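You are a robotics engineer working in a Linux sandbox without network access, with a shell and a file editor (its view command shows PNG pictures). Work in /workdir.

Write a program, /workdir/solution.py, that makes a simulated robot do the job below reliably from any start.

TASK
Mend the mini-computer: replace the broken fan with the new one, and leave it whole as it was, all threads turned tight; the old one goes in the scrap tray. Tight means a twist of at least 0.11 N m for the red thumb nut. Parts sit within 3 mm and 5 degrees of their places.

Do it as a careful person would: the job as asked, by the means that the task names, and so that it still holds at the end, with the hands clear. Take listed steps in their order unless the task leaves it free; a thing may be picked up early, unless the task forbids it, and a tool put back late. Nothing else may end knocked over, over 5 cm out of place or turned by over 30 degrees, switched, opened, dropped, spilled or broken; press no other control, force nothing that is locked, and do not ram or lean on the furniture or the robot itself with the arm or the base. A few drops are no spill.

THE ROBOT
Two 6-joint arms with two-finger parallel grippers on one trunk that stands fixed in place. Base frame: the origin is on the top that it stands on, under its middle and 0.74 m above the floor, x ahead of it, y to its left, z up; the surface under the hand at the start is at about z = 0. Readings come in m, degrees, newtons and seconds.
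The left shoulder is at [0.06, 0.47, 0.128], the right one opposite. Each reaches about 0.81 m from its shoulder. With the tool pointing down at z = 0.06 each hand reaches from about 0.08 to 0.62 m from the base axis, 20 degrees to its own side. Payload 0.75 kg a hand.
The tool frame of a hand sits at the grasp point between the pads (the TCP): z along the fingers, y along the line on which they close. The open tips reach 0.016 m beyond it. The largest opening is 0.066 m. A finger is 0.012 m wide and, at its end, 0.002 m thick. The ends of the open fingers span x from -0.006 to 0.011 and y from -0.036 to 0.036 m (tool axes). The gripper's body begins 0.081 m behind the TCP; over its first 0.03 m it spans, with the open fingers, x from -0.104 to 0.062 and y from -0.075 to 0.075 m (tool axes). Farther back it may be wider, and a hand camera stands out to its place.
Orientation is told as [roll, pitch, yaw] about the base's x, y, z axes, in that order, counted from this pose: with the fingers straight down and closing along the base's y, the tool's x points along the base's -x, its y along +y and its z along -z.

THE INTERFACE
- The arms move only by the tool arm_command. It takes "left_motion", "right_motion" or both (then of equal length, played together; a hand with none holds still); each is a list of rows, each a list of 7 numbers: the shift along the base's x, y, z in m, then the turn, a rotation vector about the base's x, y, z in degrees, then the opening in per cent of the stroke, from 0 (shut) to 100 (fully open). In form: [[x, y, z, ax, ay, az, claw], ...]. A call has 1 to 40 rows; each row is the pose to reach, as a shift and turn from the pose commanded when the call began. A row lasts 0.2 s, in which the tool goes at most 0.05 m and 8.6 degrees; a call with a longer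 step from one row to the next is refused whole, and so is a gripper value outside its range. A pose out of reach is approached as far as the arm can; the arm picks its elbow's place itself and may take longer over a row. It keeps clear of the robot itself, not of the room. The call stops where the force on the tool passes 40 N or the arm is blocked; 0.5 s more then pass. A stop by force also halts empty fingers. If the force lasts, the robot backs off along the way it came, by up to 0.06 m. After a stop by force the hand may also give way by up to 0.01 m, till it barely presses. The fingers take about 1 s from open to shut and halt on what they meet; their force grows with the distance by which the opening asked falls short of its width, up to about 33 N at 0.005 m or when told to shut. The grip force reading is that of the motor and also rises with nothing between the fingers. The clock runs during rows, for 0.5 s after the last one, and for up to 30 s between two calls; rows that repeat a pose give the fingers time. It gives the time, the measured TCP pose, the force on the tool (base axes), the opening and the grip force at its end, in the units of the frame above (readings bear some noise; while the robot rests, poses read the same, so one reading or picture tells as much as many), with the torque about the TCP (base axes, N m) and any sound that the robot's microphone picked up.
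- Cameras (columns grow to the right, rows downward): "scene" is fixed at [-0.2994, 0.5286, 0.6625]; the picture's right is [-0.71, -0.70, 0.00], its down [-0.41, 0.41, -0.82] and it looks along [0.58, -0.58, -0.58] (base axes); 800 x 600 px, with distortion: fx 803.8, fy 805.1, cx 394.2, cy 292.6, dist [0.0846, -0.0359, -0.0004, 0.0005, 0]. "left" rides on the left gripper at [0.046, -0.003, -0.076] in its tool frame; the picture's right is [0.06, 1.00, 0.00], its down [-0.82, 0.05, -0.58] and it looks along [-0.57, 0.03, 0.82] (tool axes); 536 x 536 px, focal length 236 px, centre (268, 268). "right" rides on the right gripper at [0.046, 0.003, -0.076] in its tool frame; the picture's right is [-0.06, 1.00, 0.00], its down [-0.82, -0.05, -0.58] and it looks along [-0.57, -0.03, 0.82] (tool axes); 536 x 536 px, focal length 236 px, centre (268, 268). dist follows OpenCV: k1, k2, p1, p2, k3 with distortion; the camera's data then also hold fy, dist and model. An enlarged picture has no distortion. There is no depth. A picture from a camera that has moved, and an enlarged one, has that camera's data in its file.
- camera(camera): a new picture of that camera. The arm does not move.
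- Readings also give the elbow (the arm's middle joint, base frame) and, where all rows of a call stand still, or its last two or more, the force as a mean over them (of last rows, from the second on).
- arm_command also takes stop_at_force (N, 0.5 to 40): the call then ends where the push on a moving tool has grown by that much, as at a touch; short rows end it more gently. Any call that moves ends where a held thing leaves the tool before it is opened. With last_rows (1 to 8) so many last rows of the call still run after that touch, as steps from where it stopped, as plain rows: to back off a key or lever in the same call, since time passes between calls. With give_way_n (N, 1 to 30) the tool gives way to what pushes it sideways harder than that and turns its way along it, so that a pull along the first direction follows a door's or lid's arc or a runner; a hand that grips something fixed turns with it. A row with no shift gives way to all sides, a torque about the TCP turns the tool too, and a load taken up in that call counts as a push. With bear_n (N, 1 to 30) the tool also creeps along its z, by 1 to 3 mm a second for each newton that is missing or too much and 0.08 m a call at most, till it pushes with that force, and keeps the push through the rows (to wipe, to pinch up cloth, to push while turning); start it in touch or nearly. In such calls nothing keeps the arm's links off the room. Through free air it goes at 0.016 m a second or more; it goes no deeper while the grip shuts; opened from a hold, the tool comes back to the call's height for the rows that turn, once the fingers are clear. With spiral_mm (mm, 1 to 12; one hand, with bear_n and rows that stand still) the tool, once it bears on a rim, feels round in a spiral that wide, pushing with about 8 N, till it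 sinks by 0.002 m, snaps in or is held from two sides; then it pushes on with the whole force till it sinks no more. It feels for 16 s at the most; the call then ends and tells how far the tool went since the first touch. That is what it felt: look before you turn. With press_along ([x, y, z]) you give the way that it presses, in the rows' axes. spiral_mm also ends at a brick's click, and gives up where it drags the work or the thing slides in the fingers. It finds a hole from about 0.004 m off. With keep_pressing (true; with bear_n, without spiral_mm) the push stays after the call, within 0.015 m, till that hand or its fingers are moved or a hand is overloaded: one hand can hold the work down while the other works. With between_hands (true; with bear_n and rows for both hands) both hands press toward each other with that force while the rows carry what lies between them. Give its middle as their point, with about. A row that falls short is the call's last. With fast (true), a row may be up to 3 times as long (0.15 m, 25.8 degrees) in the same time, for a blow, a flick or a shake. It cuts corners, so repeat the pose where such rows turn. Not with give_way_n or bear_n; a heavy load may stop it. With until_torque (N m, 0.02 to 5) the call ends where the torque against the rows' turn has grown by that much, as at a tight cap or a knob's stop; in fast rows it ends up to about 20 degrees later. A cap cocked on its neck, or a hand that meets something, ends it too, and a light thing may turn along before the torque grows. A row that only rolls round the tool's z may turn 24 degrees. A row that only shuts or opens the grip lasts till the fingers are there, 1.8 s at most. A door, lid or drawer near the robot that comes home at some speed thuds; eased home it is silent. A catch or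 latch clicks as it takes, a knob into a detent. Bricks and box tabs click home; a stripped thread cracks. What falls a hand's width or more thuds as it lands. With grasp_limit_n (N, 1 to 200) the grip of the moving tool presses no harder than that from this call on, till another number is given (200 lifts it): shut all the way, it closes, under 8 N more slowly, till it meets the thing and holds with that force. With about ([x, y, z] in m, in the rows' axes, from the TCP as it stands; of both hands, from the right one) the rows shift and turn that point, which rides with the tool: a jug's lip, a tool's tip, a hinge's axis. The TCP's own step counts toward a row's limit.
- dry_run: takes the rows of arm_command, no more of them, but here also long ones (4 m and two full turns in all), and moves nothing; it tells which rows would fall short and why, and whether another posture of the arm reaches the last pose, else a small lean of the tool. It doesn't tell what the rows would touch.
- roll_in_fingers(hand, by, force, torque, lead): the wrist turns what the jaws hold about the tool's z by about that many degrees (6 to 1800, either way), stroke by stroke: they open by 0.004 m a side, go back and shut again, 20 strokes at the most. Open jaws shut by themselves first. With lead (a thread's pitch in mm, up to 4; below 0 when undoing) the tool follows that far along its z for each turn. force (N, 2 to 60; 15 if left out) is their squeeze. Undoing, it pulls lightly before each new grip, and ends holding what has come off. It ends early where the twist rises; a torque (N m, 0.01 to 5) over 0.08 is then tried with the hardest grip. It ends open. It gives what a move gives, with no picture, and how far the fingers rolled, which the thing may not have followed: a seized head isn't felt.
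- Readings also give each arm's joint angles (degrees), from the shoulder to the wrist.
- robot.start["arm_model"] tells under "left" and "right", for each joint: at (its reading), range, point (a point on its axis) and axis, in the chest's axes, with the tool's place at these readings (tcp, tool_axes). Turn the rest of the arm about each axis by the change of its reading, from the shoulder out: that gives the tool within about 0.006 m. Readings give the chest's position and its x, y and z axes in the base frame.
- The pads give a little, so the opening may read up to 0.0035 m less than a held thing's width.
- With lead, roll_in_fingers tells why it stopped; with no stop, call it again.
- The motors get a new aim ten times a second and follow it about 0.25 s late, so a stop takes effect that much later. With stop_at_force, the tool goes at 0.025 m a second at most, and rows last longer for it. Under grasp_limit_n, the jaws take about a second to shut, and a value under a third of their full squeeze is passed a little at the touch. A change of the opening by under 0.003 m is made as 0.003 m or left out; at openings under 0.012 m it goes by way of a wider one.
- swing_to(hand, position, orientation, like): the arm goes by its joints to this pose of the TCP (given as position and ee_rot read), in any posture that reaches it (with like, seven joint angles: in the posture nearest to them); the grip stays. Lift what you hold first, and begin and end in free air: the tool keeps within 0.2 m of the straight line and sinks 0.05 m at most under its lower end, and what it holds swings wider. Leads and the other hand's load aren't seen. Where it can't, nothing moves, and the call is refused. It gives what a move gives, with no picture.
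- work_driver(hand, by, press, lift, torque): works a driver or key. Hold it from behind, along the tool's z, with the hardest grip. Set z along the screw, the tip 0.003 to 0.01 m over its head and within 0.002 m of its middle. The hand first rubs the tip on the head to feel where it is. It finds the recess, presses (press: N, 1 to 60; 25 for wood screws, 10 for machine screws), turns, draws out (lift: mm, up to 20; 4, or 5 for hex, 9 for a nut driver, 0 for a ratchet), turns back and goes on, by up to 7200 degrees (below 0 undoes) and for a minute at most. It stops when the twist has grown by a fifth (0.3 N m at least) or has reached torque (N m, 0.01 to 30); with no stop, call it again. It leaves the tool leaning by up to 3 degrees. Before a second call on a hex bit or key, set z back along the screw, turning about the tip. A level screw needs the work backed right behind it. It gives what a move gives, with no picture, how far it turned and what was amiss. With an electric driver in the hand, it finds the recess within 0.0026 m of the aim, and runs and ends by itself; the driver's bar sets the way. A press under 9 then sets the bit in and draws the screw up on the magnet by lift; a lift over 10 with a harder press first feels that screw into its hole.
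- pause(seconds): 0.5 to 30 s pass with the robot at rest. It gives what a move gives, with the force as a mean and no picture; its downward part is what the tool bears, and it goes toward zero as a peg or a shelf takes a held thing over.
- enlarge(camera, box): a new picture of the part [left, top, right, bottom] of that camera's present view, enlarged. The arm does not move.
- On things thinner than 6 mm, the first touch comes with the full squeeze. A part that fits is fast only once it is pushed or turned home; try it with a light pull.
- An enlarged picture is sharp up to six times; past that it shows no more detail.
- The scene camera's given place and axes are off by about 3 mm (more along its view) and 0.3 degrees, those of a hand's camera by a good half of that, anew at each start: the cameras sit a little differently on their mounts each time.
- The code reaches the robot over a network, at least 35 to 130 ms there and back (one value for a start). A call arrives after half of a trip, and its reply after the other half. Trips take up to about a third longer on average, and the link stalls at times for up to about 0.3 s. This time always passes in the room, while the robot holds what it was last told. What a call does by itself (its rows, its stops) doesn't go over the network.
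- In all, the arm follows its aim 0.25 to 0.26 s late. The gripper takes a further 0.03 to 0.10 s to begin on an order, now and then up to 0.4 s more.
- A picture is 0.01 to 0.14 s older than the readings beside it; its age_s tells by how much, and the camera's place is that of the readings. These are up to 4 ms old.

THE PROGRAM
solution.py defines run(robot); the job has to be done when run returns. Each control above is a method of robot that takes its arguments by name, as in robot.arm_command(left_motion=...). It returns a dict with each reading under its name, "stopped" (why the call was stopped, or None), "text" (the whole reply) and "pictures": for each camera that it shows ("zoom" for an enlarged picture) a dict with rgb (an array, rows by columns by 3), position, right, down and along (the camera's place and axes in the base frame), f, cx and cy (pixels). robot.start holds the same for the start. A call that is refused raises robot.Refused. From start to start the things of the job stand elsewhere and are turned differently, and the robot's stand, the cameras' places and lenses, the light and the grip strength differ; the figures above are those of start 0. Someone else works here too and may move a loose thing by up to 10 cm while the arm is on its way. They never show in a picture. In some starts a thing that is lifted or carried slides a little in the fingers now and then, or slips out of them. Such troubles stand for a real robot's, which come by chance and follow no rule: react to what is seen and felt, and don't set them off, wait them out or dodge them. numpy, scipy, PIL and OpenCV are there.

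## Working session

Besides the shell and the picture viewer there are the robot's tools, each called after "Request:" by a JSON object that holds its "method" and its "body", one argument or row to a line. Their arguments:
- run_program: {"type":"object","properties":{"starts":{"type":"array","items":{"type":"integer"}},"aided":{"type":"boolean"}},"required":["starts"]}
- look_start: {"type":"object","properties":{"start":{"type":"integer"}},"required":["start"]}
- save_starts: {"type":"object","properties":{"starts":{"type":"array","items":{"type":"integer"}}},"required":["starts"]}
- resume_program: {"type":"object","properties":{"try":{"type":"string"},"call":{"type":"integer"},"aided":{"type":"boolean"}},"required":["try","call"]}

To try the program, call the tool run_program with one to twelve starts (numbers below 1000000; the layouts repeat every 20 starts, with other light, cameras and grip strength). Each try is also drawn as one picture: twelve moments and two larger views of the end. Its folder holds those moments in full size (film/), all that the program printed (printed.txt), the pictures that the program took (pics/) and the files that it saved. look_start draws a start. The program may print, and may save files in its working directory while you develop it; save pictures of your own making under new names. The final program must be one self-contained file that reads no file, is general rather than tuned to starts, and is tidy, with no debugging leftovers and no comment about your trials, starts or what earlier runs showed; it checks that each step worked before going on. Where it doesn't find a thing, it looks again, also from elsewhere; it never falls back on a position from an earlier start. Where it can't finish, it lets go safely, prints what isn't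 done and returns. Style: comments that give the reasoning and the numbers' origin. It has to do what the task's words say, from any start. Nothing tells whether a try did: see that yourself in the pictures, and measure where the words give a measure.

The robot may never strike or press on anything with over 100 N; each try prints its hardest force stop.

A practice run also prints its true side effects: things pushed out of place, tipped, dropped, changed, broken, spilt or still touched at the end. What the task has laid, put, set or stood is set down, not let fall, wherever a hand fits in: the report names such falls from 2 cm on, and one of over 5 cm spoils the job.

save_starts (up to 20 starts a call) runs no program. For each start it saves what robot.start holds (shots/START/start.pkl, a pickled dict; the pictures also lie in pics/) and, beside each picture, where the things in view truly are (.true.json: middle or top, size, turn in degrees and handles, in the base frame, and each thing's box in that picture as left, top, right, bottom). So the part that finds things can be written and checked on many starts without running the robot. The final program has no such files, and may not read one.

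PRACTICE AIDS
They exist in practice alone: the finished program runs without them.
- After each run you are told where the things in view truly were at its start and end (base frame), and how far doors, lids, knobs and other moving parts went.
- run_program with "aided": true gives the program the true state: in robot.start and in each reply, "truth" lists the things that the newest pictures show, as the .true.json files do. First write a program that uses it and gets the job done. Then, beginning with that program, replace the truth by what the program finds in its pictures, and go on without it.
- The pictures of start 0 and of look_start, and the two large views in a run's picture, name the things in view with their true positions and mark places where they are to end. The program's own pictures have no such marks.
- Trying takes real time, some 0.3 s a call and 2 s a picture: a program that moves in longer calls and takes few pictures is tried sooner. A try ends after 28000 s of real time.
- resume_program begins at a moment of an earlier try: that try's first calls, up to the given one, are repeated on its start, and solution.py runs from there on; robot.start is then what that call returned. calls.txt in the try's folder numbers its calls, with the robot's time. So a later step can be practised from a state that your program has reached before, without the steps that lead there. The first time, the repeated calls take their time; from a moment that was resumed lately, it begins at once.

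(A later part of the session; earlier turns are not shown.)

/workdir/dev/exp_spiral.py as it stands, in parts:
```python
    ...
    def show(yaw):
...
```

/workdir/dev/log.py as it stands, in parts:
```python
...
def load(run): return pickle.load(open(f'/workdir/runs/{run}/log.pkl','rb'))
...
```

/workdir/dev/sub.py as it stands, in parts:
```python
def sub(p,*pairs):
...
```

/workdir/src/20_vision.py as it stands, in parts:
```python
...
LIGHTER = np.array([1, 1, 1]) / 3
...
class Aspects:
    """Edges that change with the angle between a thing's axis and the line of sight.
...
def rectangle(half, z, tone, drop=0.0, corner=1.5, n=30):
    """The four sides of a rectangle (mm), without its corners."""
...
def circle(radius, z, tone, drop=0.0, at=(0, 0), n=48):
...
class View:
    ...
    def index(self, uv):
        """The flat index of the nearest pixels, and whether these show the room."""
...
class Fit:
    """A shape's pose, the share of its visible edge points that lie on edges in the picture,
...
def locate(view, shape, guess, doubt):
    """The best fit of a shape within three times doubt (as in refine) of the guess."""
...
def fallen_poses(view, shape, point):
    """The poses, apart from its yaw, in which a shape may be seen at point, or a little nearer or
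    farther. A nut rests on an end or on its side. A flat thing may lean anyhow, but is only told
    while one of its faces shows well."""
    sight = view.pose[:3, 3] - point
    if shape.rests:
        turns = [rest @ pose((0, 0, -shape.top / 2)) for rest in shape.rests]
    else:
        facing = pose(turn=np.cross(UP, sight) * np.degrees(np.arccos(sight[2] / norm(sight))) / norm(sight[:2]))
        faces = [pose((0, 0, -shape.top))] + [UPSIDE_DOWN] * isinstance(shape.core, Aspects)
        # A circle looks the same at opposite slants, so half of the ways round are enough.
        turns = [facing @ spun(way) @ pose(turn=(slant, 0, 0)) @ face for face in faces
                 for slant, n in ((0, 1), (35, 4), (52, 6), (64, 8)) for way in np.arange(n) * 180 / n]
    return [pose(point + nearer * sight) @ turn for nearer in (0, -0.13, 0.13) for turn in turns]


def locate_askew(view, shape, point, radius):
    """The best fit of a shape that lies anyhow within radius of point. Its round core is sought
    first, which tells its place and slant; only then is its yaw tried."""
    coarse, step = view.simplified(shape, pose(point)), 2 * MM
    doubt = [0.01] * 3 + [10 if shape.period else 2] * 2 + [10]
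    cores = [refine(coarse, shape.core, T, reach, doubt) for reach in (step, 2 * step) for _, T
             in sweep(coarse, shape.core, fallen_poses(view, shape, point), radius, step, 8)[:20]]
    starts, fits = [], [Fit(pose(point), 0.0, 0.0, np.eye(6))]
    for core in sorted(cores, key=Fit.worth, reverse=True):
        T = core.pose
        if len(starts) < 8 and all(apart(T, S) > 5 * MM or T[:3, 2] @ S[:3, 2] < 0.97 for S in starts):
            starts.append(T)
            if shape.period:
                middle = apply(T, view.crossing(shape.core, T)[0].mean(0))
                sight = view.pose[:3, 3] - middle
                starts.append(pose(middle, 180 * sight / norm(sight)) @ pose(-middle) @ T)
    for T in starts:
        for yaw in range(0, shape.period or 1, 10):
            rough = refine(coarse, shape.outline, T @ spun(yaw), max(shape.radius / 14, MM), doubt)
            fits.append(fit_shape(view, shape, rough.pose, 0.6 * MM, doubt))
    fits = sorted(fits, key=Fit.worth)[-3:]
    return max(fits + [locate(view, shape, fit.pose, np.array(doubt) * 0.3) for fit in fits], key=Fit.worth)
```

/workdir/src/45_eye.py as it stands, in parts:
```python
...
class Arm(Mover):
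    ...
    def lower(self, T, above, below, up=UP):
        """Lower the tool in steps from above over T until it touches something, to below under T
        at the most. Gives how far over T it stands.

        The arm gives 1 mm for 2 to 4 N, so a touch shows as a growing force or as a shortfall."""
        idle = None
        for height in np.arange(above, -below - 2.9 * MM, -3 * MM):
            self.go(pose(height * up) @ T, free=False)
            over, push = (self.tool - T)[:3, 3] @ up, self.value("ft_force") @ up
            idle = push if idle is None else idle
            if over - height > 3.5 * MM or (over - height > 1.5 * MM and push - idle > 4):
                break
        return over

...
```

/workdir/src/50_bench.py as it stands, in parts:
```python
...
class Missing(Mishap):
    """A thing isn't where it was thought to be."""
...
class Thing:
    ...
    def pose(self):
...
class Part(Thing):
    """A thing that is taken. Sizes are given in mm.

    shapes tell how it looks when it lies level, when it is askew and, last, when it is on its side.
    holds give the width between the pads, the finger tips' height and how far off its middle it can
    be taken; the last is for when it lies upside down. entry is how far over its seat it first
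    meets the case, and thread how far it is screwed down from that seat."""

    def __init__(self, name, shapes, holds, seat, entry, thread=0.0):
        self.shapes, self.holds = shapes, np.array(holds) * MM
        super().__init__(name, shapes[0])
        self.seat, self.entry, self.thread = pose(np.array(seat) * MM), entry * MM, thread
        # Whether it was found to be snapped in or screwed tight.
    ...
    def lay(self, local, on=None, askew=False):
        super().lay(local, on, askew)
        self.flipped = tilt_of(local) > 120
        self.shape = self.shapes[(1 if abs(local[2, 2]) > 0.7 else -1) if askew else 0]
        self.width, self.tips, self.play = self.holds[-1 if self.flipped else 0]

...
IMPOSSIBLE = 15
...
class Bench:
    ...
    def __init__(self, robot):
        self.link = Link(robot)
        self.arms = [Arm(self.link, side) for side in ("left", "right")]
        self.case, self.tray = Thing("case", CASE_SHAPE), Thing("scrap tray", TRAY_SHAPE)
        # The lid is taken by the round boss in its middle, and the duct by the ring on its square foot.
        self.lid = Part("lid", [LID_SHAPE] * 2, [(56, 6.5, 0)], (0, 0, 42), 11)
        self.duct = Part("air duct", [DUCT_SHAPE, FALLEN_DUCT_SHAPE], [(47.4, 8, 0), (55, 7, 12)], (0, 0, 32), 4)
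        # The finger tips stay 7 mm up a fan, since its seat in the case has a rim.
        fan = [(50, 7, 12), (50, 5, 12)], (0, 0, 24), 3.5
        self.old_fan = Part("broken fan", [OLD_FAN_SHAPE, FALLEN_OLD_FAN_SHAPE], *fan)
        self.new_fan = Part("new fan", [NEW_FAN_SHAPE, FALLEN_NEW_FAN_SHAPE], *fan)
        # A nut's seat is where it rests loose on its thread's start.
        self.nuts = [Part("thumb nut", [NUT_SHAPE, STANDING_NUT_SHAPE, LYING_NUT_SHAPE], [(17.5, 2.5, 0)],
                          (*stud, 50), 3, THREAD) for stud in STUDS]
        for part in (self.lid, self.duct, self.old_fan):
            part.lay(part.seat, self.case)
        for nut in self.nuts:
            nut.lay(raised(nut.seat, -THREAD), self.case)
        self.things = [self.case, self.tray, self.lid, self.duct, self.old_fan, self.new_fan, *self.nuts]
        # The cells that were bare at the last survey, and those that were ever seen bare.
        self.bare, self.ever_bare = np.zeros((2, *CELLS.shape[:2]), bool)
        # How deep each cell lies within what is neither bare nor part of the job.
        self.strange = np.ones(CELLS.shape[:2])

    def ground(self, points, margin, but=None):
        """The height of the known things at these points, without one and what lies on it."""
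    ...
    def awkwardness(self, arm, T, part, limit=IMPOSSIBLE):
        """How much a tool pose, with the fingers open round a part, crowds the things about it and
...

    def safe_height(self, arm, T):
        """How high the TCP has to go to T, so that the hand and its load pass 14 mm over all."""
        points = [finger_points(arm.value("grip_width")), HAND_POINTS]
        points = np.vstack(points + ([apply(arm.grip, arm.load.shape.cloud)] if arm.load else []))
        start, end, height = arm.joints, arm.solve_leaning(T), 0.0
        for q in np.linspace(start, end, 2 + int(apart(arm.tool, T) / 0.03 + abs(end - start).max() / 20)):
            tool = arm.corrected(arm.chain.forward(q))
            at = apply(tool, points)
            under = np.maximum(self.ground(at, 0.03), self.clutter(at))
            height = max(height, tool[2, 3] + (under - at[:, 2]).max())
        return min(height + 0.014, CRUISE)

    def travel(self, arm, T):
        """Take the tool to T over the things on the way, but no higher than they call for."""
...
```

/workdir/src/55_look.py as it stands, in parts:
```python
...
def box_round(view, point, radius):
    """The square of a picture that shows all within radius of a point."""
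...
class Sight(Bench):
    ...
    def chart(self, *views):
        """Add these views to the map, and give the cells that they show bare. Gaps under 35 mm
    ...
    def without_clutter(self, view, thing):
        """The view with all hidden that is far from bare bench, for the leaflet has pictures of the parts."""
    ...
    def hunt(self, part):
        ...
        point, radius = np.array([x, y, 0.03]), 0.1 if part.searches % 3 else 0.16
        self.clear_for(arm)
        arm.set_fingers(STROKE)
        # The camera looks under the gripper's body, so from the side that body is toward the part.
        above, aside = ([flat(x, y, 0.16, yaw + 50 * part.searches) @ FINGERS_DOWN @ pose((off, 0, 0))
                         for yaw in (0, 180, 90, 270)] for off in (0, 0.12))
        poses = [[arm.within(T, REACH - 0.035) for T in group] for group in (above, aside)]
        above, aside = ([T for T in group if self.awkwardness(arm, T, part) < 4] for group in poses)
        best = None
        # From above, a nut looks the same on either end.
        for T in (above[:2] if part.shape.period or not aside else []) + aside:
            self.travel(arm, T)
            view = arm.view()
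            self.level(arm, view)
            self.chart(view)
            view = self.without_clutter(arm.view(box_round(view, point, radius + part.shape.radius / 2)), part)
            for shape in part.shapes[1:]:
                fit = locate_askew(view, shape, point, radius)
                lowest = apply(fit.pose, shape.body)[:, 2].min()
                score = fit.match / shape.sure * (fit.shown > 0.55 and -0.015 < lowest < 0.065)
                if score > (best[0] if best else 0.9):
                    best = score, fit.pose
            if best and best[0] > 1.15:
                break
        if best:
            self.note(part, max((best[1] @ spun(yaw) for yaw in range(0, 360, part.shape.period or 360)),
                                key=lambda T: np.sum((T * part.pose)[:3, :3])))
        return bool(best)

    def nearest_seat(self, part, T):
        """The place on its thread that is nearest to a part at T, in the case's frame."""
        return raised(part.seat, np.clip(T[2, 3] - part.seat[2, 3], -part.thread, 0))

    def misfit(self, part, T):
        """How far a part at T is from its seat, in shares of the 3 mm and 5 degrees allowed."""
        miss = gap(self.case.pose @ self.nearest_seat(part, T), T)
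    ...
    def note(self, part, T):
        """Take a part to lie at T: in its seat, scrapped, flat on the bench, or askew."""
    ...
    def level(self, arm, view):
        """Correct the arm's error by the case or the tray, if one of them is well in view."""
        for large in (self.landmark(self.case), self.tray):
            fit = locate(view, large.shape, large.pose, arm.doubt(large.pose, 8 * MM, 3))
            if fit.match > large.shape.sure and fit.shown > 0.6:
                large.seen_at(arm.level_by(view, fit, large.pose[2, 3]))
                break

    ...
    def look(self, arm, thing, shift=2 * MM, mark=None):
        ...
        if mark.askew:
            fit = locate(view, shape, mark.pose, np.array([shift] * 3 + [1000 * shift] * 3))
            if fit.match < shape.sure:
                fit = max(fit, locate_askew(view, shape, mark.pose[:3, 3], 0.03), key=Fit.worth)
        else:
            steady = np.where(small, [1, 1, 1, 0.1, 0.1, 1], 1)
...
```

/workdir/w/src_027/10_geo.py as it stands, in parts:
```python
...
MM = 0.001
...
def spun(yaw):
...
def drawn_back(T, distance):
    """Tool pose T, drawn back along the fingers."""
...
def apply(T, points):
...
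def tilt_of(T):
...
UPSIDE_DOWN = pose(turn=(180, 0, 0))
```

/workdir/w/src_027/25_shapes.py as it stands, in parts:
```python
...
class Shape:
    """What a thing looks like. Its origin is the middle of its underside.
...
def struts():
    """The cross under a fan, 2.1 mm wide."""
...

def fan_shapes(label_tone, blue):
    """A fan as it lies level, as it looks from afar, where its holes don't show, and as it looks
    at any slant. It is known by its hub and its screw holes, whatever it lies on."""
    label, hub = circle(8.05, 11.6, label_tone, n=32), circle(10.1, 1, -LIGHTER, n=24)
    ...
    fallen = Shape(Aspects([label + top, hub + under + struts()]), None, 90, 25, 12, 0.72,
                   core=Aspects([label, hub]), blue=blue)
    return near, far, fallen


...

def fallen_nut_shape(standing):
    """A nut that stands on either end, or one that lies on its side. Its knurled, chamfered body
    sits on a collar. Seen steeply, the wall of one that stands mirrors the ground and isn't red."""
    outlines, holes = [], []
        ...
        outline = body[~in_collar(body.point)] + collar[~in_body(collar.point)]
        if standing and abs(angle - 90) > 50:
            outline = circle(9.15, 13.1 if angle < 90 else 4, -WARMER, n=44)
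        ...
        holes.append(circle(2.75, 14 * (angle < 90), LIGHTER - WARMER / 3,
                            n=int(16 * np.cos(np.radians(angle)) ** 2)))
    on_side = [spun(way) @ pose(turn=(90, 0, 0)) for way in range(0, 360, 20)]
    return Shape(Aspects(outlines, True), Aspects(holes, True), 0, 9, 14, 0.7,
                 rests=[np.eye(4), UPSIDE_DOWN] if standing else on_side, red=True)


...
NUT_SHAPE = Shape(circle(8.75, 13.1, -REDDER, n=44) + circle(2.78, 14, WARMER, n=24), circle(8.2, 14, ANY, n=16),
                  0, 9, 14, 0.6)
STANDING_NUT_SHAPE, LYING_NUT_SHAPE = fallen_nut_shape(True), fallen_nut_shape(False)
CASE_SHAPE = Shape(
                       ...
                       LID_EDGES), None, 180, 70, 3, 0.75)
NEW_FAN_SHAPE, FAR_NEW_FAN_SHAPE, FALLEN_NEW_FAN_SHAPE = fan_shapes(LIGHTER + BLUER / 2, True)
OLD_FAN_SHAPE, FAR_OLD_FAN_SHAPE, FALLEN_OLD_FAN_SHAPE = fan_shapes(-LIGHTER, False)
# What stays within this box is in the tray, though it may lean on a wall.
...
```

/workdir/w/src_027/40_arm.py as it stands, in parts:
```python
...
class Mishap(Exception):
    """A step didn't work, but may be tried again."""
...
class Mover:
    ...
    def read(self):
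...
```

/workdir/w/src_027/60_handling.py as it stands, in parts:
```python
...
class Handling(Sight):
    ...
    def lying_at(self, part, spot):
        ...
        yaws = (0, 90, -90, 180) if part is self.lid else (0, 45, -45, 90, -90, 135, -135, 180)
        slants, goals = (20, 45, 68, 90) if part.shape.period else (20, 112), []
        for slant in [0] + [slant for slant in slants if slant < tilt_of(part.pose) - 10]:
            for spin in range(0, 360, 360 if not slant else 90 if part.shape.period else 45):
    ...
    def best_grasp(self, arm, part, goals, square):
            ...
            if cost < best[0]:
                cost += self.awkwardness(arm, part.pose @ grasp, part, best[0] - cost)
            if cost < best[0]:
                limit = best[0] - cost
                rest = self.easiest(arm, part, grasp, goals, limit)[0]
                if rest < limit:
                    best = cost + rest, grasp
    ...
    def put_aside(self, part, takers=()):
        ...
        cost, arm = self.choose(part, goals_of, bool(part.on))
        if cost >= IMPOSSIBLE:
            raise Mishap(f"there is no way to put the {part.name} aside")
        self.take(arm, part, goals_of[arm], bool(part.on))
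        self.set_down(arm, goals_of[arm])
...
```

View /workdir/w/o.png

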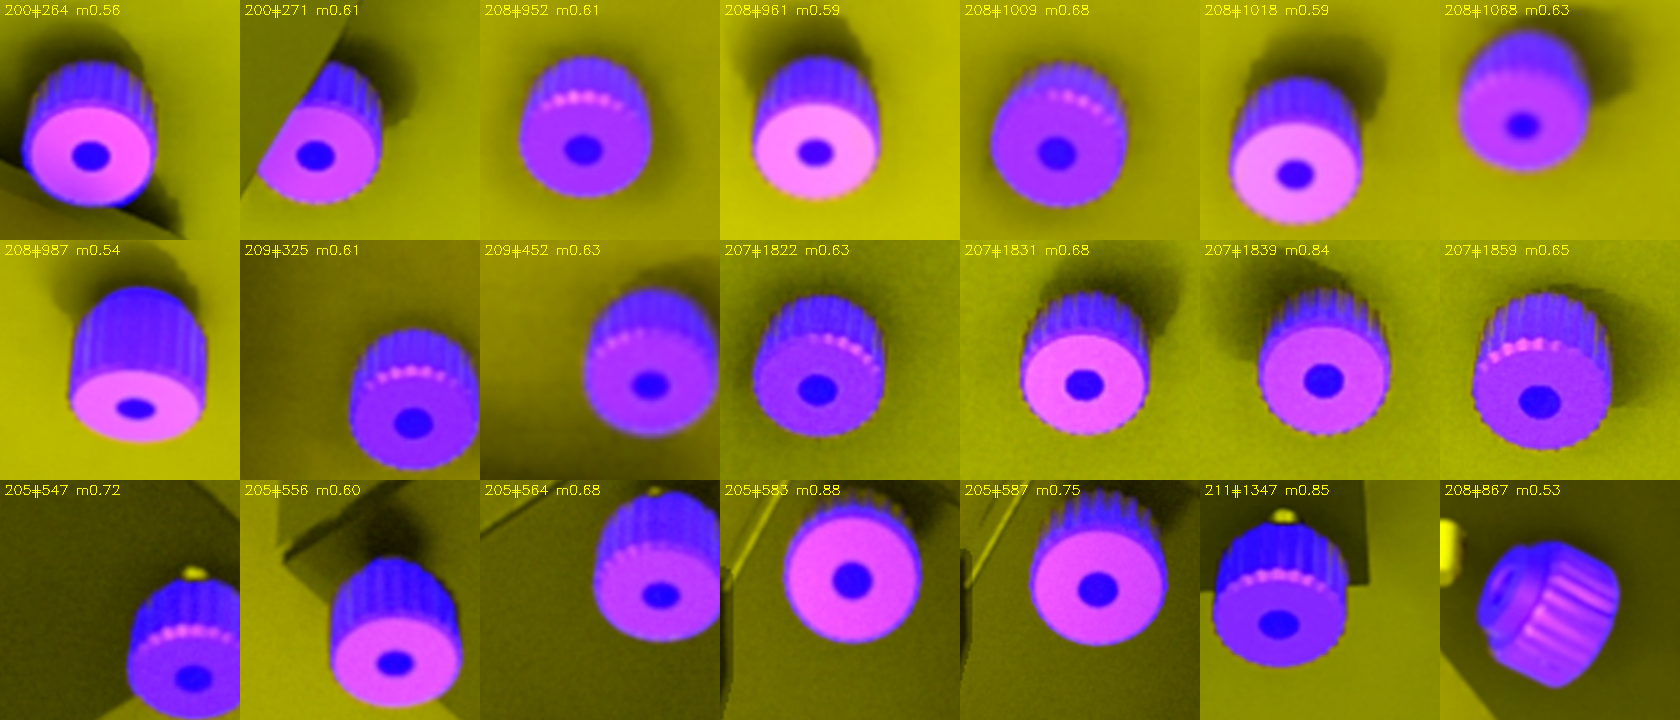

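```bash
cd /workdir && export OMP_NUM_THREADS=1 OPENBLAS_NUM_THREADS=1 && python3 dev/log.py 027_start205 380 400 | cut -c1-330; ls runs/027_start211/pics | wc -l
```

```text
380 t506 put_aside/set_down/lower/drive3 l 1 (94.2 236.1 16.0 y-85.2 t5.3) F [0, 1, 12] Tz 0.03 w16.8   
381 t507 put_aside/set_down/lower/drive3 l 1 (94.2 236.2 15.8 y-85.1 t5.6) F [1, 7, 26] Tz 0.07 w16.8   
382 t508 put_aside/set_down/lower/drive3 l 1 (94.1 236.2 15.9 y-85.1 t5.5) F [0, 2, 3] Tz 0.02 w16.8 stopped in row 1 (left hand): the force on the tool passed its limit at 44 N (the readings are from after the stop); the commanded pose is now the measured one  
   382 MISHAP _run/remove/put_aside/set_down/lower/drive3 ('the left arm was stopped (stopped in row 1 (left hand): the force on the tool passed its limit at 44 N (the readings are from after the stop); the commanded pose is now the measured one)',)
383 t509 empty_hand/set_down/travel/drive3 l 1 (94.7 236.9 33.2 y-84.9 t5.4) F [0, 0, -4] Tz 0.01 w16.8   
384 t510 y_hand/set_down/travel/get_in_step l swing_to (93.7 236.6 33.6 y-84.9 t5.5) F [0, 0, 0] Tz -0.03 w16.8   
385 t512 empty_hand/set_down/travel/drive3 l 8 (89.9 230.4 42.7 y-41.2 t4.2) F [0, 0, -3] Tz 0.00 w16.8   
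   386 fit#641 set_down/view/inspect_load STANDING_NUT (94.0 226.8 22.9 y3.4 t0.7) d [0.1, 0.0, 0.3, 0.0, -0.1, 0.0] m0.65 s0.85
   386 fit#642 set_down/view/inspect_load STANDING_NUT (93.9 227.0 23.2 y3.4 t0.4) d [-0.1, 0.2, 0.5, 0.4, -0.2, 0.0] m0.68 s0.81
   386 fit#643 set_down/view/inspect_load STANDING_NUT (93.8 227.1 23.2 y3.4 t0.3) d [-0.1, 0.3, 0.6, 0.5, -0.2, 0.0] m0.68 s0.81
387 t514 recover/empty_hand/set_down/drive3 l 2 (90.2 236.4 27.2 y-40.2 t2.9) F [0, -1, 2] Tz -0.01 w16.8   
388 t514 empty_hand/set_down/lower/drive3 l 1 (90.1 232.7 26.3 y-40.6 t3.0) F [0, 4, 1] Tz 0.01 w16.8   
389 t515 empty_hand/set_down/lower/drive3 l 1 (90.5 234.0 23.5 y-40.7 t3.2) F [0, 0, 3] Tz 0.00 w16.8   
390 t516 empty_hand/set_down/lower/drive3 l 1 (91.3 234.5 20.0 y-40.7 t3.2) F [-1, -1, 2] Tz -0.02 w16.8   
391 t517 empty_hand/set_down/lower/drive3 l 1 (90.6 233.6 16.3 y-40.5 t3.2) F [0, -1, 2] Tz 0.00 w16.8   
392 t518 empty_hand/set_down/lower/drive3 l 1 (90.5 233.4 15.3 y-40.5 t3.2) F [-2, 3, 15] Tz 0.02 w16.8   
393 t518 empty_hand/set_down/lower/drive3 l 1 (90.6 233.4 15.2 y-40.5 t3.2) F [-2, 9, 33] Tz -0.01 w16.8   
394 t519 set_down/let_go/relax/drive3 l 1 (90.4 233.5 15.3 y-40.4 t3.2) F [1, 3, 2] Tz 0.01 w16.8   
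395 t520 y_hand/set_down/let_go/set_fingers l 1 (90.2 233.3 15.6 y-40.4 t3.2) F [0, 3, 0] Tz 0.03 w32.8   
396 t521 empty_hand/set_down/let_go/drive3 l 4 (87.4 234.0 46.2 y-40.4 t2.7) F [1, 0, -4] Tz -0.02 w32.8   
   397 fit#664 r/empty_hand/set_down/look NUT (89.9 232.9 -1.4 y4.1 t0.0) d [-4.8, 2.7, -1.4, 0.0, -0.0, 0.0] m0.80 s1.00
398 t523 survey/go_home/travel/drive3 l 2 (86.9 235.0 87.3 y-40.3 t2.9) F [0, 0, -3] Tz 0.00 w32.8   
399 t524 survey/go_home/travel/drive3 l 4 (88.8 236.5 188.9 y-40.4 t3.0) F [0, 0, -4] Tz 0.01 w32.8   
400 t527 survey/go_home/travel/drive3 l 11 (301.2 421.3 249.1 y-0.2 t0.5) F [-4, 0, -4] Tz 0.03 w32.8   
596
```

```bash
cd /workdir && export OMP_NUM_THREADS=1 OPENBLAS_NUM_THREADS=1 && cat > w/lowerf.py <<'E'
import sys;sys.path.insert(0,'/workdir/dev')
from log import *
R=[]
for d in sorted(glob.glob('/workdir/runs/02[5-9]_*')+glob.glob('/workdir/runs/03*')):
    run=d.split('/')[-1]
    try: L=load(run)
    except Exception: continue
    g=[];last=None
    for e in L+[dict(kind='call',where='')]:
        if e['kind']!='call': continue
        if '/lower' in e['where'] and 'grip' not in e['where']:
            h='left' if 'left_motion' in e['args'] else 'right';g.append((e['r'][h+'_position'][2]*1e3,e['r'][h+'_ft_force'][2],e['n'],e['where']))
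        elif g:
            z,f=np.array([x[:2] for x in g]).T;R.append((run,g[0][2],'enter' in g[0][3],np.diff(z),f-f[0],f[-1]));g=[]
free=np.concatenate([r[4][1:][(r[3]<-2.3)] [:-1] for r in R]);print(len(R),'free steps',len(free),np.percentile(free,[1,50,90,99,100]))
print('end force',np.percentile([r[5] for r in R],[10,50,90,99,100]))
for r in R:
    if r[5]>22 or (r[4][:-1]>9).any(): print(r[0],r[1],r[2],r[3].round(1),r[4].round(0))
E
python3 w/lowerf.py
```

```text
274 free steps 177 [-1.95  0.1   1.64  3.39  4.2 ]
end force [ 6.8  12.4  19.35 26.03 32.6 ]
025_start102 488 True [-1.6 -0.2] [ 0.  9. 14.]
025_start102 556 False [-3.1 -0.4] [ 0.  2. 21.]
025_start103 339 False [-2.2 -3.4  0. ] [ 0.  1. 14. 17.]
025_start105 164 False [-2.1 -3.2 -1.2 -0.4] [ 0. -2. -2.  4. 19.]
025_start105 554 True [-3.3 -2.5 -3.3 -1.2  0. ] [ 0.  3.  3.  2. 12. 18.]
025_start111 341 False [-3.9 -2.1 -1.9 -1.9 -0.1] [ 0.  3.  1.  9. 17. 27.]
025_start112 352 False [-2.5 -3.  -1.8 -2.6 -0.5] [ 0. -1.  1.  7. 10. 21.]
025_start114 343 False [-2.5 -3.5 -1.9 -1.1] [ 0. -0.  0. 10. 18.]
025_start115 348 False [-2.8 -3.  -2.8 -1.5 -0.9] [ 0. -0. -1.  4.  9. 22.]
025_start116 345 False [-2.7 -2.9 -3.3 -1.5 -0.6] [ 0. -0. -0. -1. 10. 24.]
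025_start116 551 False [-2.6 -0.3] [ 0.  6. 22.]
025_start116 601 True [-2.2 -4.3 -2.5 -1.2  0. ] [ 0. -2. -1. -2.  9. 13.]
025_start116 839 True [] [0.]
025_start117 319 False [-4.  -3.3 -2.7  0. ] [ 0.  4.  4. 12. 12.]
025_start119 409 False [-3.9 -2.8 -1.4 -2.7  0. ] [ 0.  2.  2.  9. 14. 24.]
026_start5 153 False [-3.8 -4.3 -1.  -0.3] [ 0.  1. -0.  9. 20.]
026_start9 317 False [-3.5 -3.5 -2.5 -1.4 -0.1] [ 0. -1.  1. -2. 10. 23.]
027_start201 685 True [-3.3 -4.4 -1.  -1.6  0. ] [ 0.  0.  0. -3. 10. 17.]
027_start201 921 True [-1.1 -0.5] [ 0. 11. 21.]
027_start204 296 False [-3.  -2.4 -0.1] [ 0.  1. 10. 16.]
027_start205 377 False [-3.2 -2.4 -3.5 -0.2  0.1] [ 0. -0.  0.  9. 23.  1.]
027_start205 388 False [-2.8 -3.5 -3.7 -1.  -0.1] [ 0.  2.  1.  1. 14. 32.]
027_start206 775 True [-0.2 -0.1] [ 0. 10. 14.]
027_start211 370 False [-3.9 -0.9 -5.1 -2.  -0.2] [ 0. -1. -4.  2.  8. 24.]
```

```bash
cd /workdir && export OMP_NUM_THREADS=1 OPENBLAS_NUM_THREADS=1 && python3 dev/fits.py 027_start211 3 520 1771 1795 1753; python3 w/mis.py 027_start211 | cut -c1-220 | head -40
```

```text
027_start211 440 #739 /make_ready/put_aside/set_down/travel/drive3/drive3/__init__ ('the broken fan slipped out of the fingers',)
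      before [('omputer', [360, 48, 27], -123.0, 0), ('ir duct', [492, 386, 9], -122.0, 0), ('ter lid', [279, 371, 9], -118.0, 0), ('new fan', [193, -65, 6], 76.0, 0), ('umb nut', [259, -194, 7], 151.0, 0), ('ken fan', [
      after []
027_start211 476 #812 _run/scrap/look/give_up_on/__init__ ("the scrap tray isn't where it was",)
      fit#809 FALLEN_OLD_FAN (398.2 -129.6 52.8 y64.1 t0.4) d [-0.1, 0.0, -0.0, 0.1, 0.4, 0.2] m0.92 s0.89
      fit#810 TRAY (394.3 -154.0 -0.4 y63.4 t0.4) d [-4.4, -23.8, -0.4, -0.3, 0.2, -0.2] m0.56 s0.47
      fit#811 TRAY (396.3 -149.1 0.4 y63.6 t0.1) d [-2.4, -18.9, 0.4, 0.1, -0.1, 0.0] m0.57 s0.45
027_start211 486 #835 _run/recover/empty_hand/set_down/look/give_up_on/__init__ ("the broken fan isn't where it was",)
      fit#832 TRAY (398.7 -130.1 0.0 y63.6 t0.0) d [0.0, 0.0, 0.0, 0.0, 0.0, 0.0] m0.00 s0.00
      fit#833 OLD_FAN (229.5 -284.3 -0.5 y108.0 t0.1) d [-2.9, 1.9, -0.5, 0.0, -0.1, 6.3] m0.45 s1.00
      fit#834 OLD_FAN (229.5 -284.5 -0.2 y107.9 t0.1) d [-3.0, 1.7, -0.2, 0.0, -0.1, 6.3] m0.45 s1.00
027_start211 730 #1331 _run/screw_on/enter/aim/settle/drive3/drive3/__init__ ('the thumb nut slipped out of the fingers',)
      before [('omputer', [360, 49, 27], -123.0, 0), ('ir duct', [360, 48, 41], -123.0, 0), ('ter lid', [360, 49, 51], -123.0, 0), ('new fan', [360, 49, 30], -33.0, 0), ('umb nut', [343, 129, 57], 24.0, 0), ('umb nut', [
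      after []
027_start211 963 #1719 _run/screw_on/enter/aim/settle/drive3/drive3/__init__ ('the thumb nut slipped out of the fingers',)
      before [('omputer', [360, 50, 27], -122.0, 0), ('ir duct', [360, 50, 41], -122.0, 0), ('ter lid', [360, 50, 51], -122.0, 0), ('new fan', [360, 50, 30], -32.0, 0), ('umb nut', [342, 130, 52], -9.0, 0), ('umb nut', [
      after []
027_start211 989 #1773 _ready/put_aside/take/grip/approach/look/give_up_on/__init__ ("the thumb nut isn't where it was",)
      fit#1771 LYING_NUT (443.8 -104.8 8.0 y-55.9 t87.1) d [3.3, 2.0, -4.0, -0.2, 1.8, -13.5] m0.35 s1.00
      fit#1772 LYING_NUT (453.1 -92.3 -1.5 y-51.0 t89.7) d [12.6, 14.5, -13.6, 83.2, -39.7, -39.9] m0.34 s1.00
027_start211 1010 #1815 _ready/put_aside/take/grip/approach/look/give_up_on/__init__ ("the thumb nut isn't where it was",)
      fit#1813 LYING_NUT (447.9 -101.0 4.9 y-50.5 t89.3) d [2.4, 3.5, -4.0, 0.9, 0.3, -6.9] m0.41 s1.00
      fit#1814 LYING_NUT (438.4 -107.1 1.1 y124.6 t89.3) d [-7.1, -2.6, -7.8, 49.1, 93.1, 94.4] m0.43 s1.00
```

View /workdir/w/o.png

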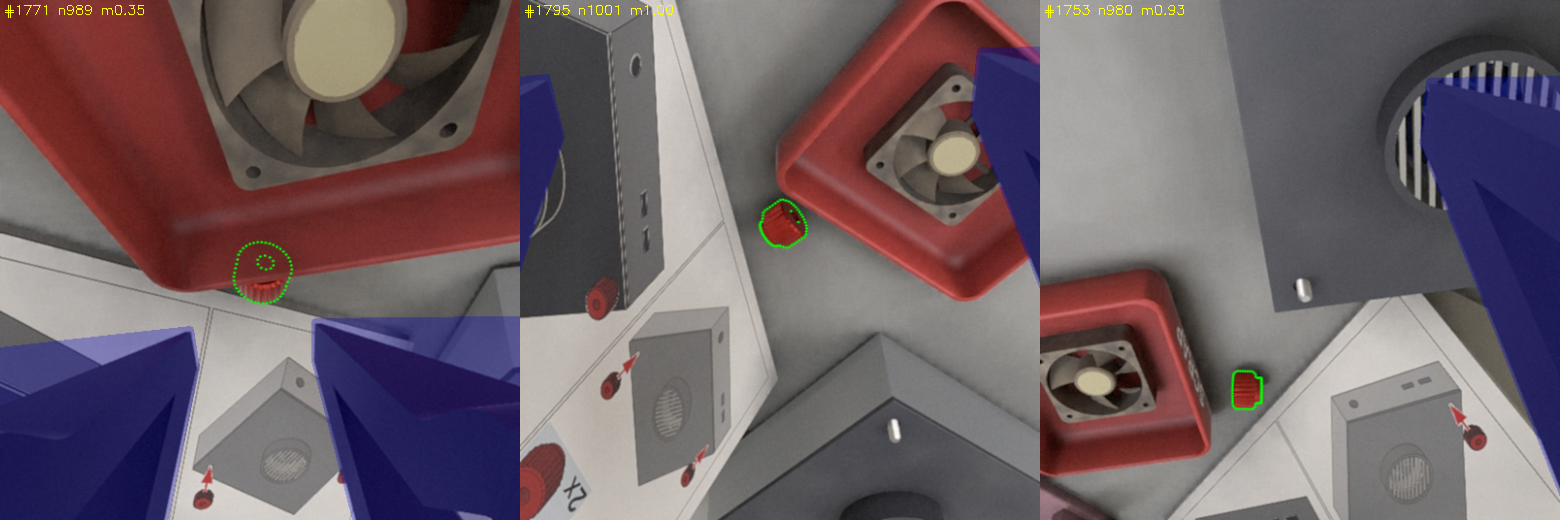

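```bash
cd /workdir && export OMP_NUM_THREADS=1 OPENBLAS_NUM_THREADS=1 && cd dev && python3 - <<'E'
from sub import sub
sub('20_vision.py',
('''    farther. A nut rests on an end or on its side. A flat thing may lean anyhow, but is only told
    while one of its faces shows well."""''','''    farther. Without rests, a flat thing may lean anyhow, but is only told while a face shows well."""'''),
('''    doubt = [0.01] * 3 + [10 if shape.period else 2] * 2 + [10]
''','''    doubt = [0.01] * 3 + [10 if shape.period else 2] * 2 + [10]
    yaws = [0] if shape.rests else range(0, shape.period, 10)
'''),
('''            if shape.period:
                middle =''','''            if not shape.rests:
                middle ='''),
('for yaw in range(0, shape.period or 1, 10):','for yaw in yaws:'),
('''    return max(fits + [locate(view, shape, fit.pose, np.array(doubt) * 0.3) for fit in fits], key=Fit.worth)
''','''    return max(fits + [locate(view, shape, fit.pose, np.array(doubt) * 0.3) for fit in fits], key=Fit.worth)


def support(views, shape, T):
    """How well a shape at about T fits each of the views, the best first, where 1 stands for a sure
    fit; and its pose by those in which it fits well."""
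    doubt = np.array([6 * MM] * 3 + [5 if shape.period else 1.5] * 2 + [5])
    fits = [locate(view, shape, T, doubt) for view in views]
    scores = np.array([fit.match / shape.sure * (fit.shown > 0.55 and fit.pose[:3, 2] @ T[:3, 2] > 0.93)
                       for fit in fits])
    T = fits[scores.argmax()].pose.copy()
    T[:3, 3] = np.mean([fit.pose[:3, 3] for fit, score in zip(fits, scores) if score >= 0.85 * scores.max()], 0)
    return np.sort(scores)[::-1], T
'''))
sub('25_shapes.py',
('''    """A fan as it lies level, as it looks from afar, where its holes don't show, and as it looks
    at any slant. It is known by its hub and its screw holes, whatever it lies on."""''',
'''    """A fan as it lies level, at any slant and on its edge; and as it looks from afar, where its
    holes don't show. It is known by its hub and its screw holes, whatever it lies on."""'''),
('''                   core=Aspects([label, hub]), blue=blue)
    return near, far, fallen
''','''                   core=Aspects([label if blue else label + circle(10.1, 11.6, -LIGHTER, n=24), hub]), blue=blue)
    on_edge = Shape(Aspects([rectangle(25, z, LIGHTER, drop=2 * z - 12, corner=4, n=10) for z in (12, 0)]),
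                    Aspects([label, hub[::2] + struts()[::2]]), 90, 25, 12, 0.7, rests=on_side(10))
    return [near, fallen, on_edge], far
'''),
('''def fan_shapes(label_tone, blue):''','''def on_side(step):
    return [spun(way) @ pose(turn=(90, 0, 0)) for way in range(0, 360, step)]


def fan_shapes(label_tone, blue):'''),
('''def fallen_nut_shape(standing):
    """A nut that stands on either end, or one that lies on its side. Its knurled, chamfered body
    sits on a collar. Seen steeply, the wall of one that stands mirrors the ground and isn't red."""''',
'''def fallen_nut_shapes():
    """A nut that stands upright, upside down, and that lies on its side. Its knurled, chamfered body
    sits on a collar. Seen along the axis, its wall mirrors the ground and isn't red."""'''),
('if standing and abs(angle - 90) > 50:','if abs(angle - 90) > 70:'),
('n=int(16 * np.cos','n=int(24 * np.cos'),
('''    on_side = [spun(way) @ pose(turn=(90, 0, 0)) for way in range(0, 360, 20)]
    return Shape(Aspects(outlines, True), Aspects(holes, True), 0, 9, 14, 0.7,
                 rests=[np.eye(4), UPSIDE_DOWN] if standing else on_side, red=True)
''','''    return [Shape(Aspects(outlines, True), Aspects(holes, True), 0, 9, 14, 0.7, rests=rests, red=True)
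            for rests in ([np.eye(4)], [UPSIDE_DOWN], on_side(20))]
'''),
('STANDING_NUT_SHAPE, LYING_NUT_SHAPE = fallen_nut_shape(True), fallen_nut_shape(False)','FALLEN_NUT_SHAPES = fallen_nut_shapes()'),
('NEW_FAN_SHAPE, FAR_NEW_FAN_SHAPE, FALLEN_NEW_FAN_SHAPE =','NEW_FAN_SHAPES, FAR_NEW_FAN_SHAPE ='),
('OLD_FAN_SHAPE, FAR_OLD_FAN_SHAPE, FALLEN_OLD_FAN_SHAPE =','OLD_FAN_SHAPES, FAR_OLD_FAN_SHAPE ='))
sub('45_eye.py',
('''        The arm gives 1 mm for 2 to 4 N, so a touch shows as a growing force or as a shortfall."""''',
'''        The arm gives 1 mm for 2 to 6 N, so a touch shows as a shortfall or as a growing force. In
        free air the force reading wanders by up to 4 N."""'''),
('''            if over - height > 3.5 * MM or (over - height > 1.5 * MM and push - idle > 4):''',
'''            if over - height > 3.5 * MM or push - idle > (4 if over - height > 1.5 * MM else 10):'''))
sub('50_bench.py',
('''    shapes tell how it looks when it lies level, when it is askew and, last, when it is on its side.
''','''    shapes tell how it looks: the first when it lies level, the others when it has fallen.
'''),
('''        self.shape = self.shapes[(1 if abs(local[2, 2]) > 0.7 else -1) if askew else 0]
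''','''        # A nut that stands upright looks the same wherever that is.
        self.shape = self.shapes[1 if askew and (self.shape.period or tilt_of(local) > 15) else 0]
'''),
('[OLD_FAN_SHAPE, FALLEN_OLD_FAN_SHAPE]','OLD_FAN_SHAPES'),('[NEW_FAN_SHAPE, FALLEN_NEW_FAN_SHAPE]','NEW_FAN_SHAPES'),
('[NUT_SHAPE, STANDING_NUT_SHAPE, LYING_NUT_SHAPE]','[NUT_SHAPE, *FALLEN_NUT_SHAPES]'),
('''    def safe_height(self, arm, T):''','''    def in_sight(self, arm, T, part):
        """Whether a hand's camera sees a part's middle past the other things on its way to T."""
        line = np.linspace(apply(part.pose, part.shape.body.mean(0)), (drawn_back(T, 0.03) @ arm.mount)[:3, 3], 25)
        return (self.ground(line[2:], 2 * MM, part) < line[2:, 2]).all()

    def safe_height(self, arm, T):'''))
s=open('/workdir/src/55_look.py').read()
a=s.index('        best = None\n');b=s.index('    def nearest_seat')
s=s[:a]+'''        # From above, a nut looks the same on either end.
        above = above if part.shape.period or not aside else []
        # The views are kept in the case's frame, since the arm's sideways error differs between them.
        views, guesses, scores = [], [(part.shapes[1], part.seat)], [0]
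        for T in above[:1] + aside + above[1:2]:
            self.travel(arm, T)
            view = arm.view()
            self.level(arm, view)
            self.chart(view)
            view = self.without_clutter(arm.view(box_round(view, point, radius + part.shape.radius / 2)), part)
            view.pose = inv(self.case.pose) @ view.pose
            views.append(view)
            for shape in part.shapes[1:]:
                fit = locate_askew(view, shape, apply(inv(self.case.pose), point), radius)
                if fit.match > shape.least and -0.015 < apply(fit.pose, shape.body)[:, 2].min() < 0.065:
                    guesses.append((shape, fit.pose))
            scores, found = max((support(views, *guess) for guess in guesses), key=lambda pair: pair[0].sum())
            if len(views) > 1 and scores[1] > 1.1:
                break
        if np.mean(scores[:2]) < 0.9:
            return False
        self.note(part, max((self.case.pose @ found @ spun(yaw) for yaw in range(0, 360, part.shape.period or 360)),
                            key=lambda T: np.sum((T * part.pose)[:3, :3])))
        return True

'''+s[b:]
open('/workdir/src/55_look.py','w').write(s)
sub('55_look.py',
('STANDING_NUT_SHAPE','FALLEN_NUT_SHAPES[0]'),
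('if fit.match > large.shape.sure and fit.shown > 0.6:','if fit.match > large.shape.least and fit.shown > 0.55:'),
('''            fit = locate(view, shape, mark.pose, np.array([shift] * 3 + [1000 * shift] * 3))
            if fit.match < shape.sure:
                fit = max(fit, locate_askew(view, shape, mark.pose[:3, 3], 0.03), key=Fit.worth)
''','''            # A nut has only a few ways to rest, so its slant is known better than a picture tells it.
            slant = 1000 * shift if shape.period else 1.5
            fit = locate(view, shape, mark.pose, np.array([shift] * 3 + [slant, slant, 1000 * shift]))
            if fit.match < shape.sure:
                fit = max(fit, *(locate_askew(view, other, mark.pose[:3, 3], 0.03) for other in mark.shapes[1:]),
                          key=Fit.worth)
'''))
sub('60_handling.py',
('''        slants, goals = (20, 45, 68, 90) if part.shape.period else (20, 112), []
''','''        slants, goals = (20, 112) if part in self.nuts else (20, 45, 68) + (90,) * (part is not self.duct), []
'''),
('''                cost += self.awkwardness(arm, part.pose @ grasp, part, best[0] - cost)
            if cost < best[0]:
''','''                cost += self.awkwardness(arm, part.pose @ grasp, part, best[0] - cost)
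            if cost < best[0] and not part.on:
                cost += 4 * (not self.in_sight(arm, part.pose @ grasp, part))
            if cost < best[0]:
'''),
('''        if cost >= IMPOSSIBLE:
            raise Mishap(f"there is no way to put the {part.name} aside")
''','''        if cost >= IMPOSSIBLE:
            raise Missing(part.on or part, "lies where no hand can take it")
'''))
E
cd .. && grep -n "load_src" -A14 dev/util.py | head -40
```

```text
2:def load_src(g,upto='99'):
3-    for f in sorted(glob.glob('/workdir/src/*.py')):
4-        if f.split('/')[-1][:2]<=upto: exec(compile(open(f).read(),f,'exec'),g)
5-    g['np'].set_printoptions(precision=2,suppress=True,linewidth=200)
6-def draw(g,view,items,scale=1):
7-    cv2,np=g['cv2'],g['np']
8-    im=view.data['rgb'][:,:,::-1].copy();im=(255*(im/255)**0.8).astype(np.uint8)
9-    im[view.hidden>0]=(im[view.hidden>0]*0.7+[60,0,0]).astype(np.uint8)
10-    im=cv2.resize(im,None,fx=scale,fy=scale,interpolation=cv2.INTER_CUBIC)
11-    for (E,T),col in zip(items,[(0,255,0),(255,0,255),(0,255,255),(255,255,0)]*5):
12-        for a in view.crossing(E,T)[1]:
13-            if abs(a).max()<3000: cv2.circle(im,(int((a[0]+.5)*scale*16-8),int((a[1]+.5)*scale*16-8)),12,col,-1,cv2.LINE_AA,4)
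14-    return im
15-def sheet(g,ims,cols,sz=None,path='/workdir/w/o.png'):
16-    cv2,np=g['cv2'],g['np']
```

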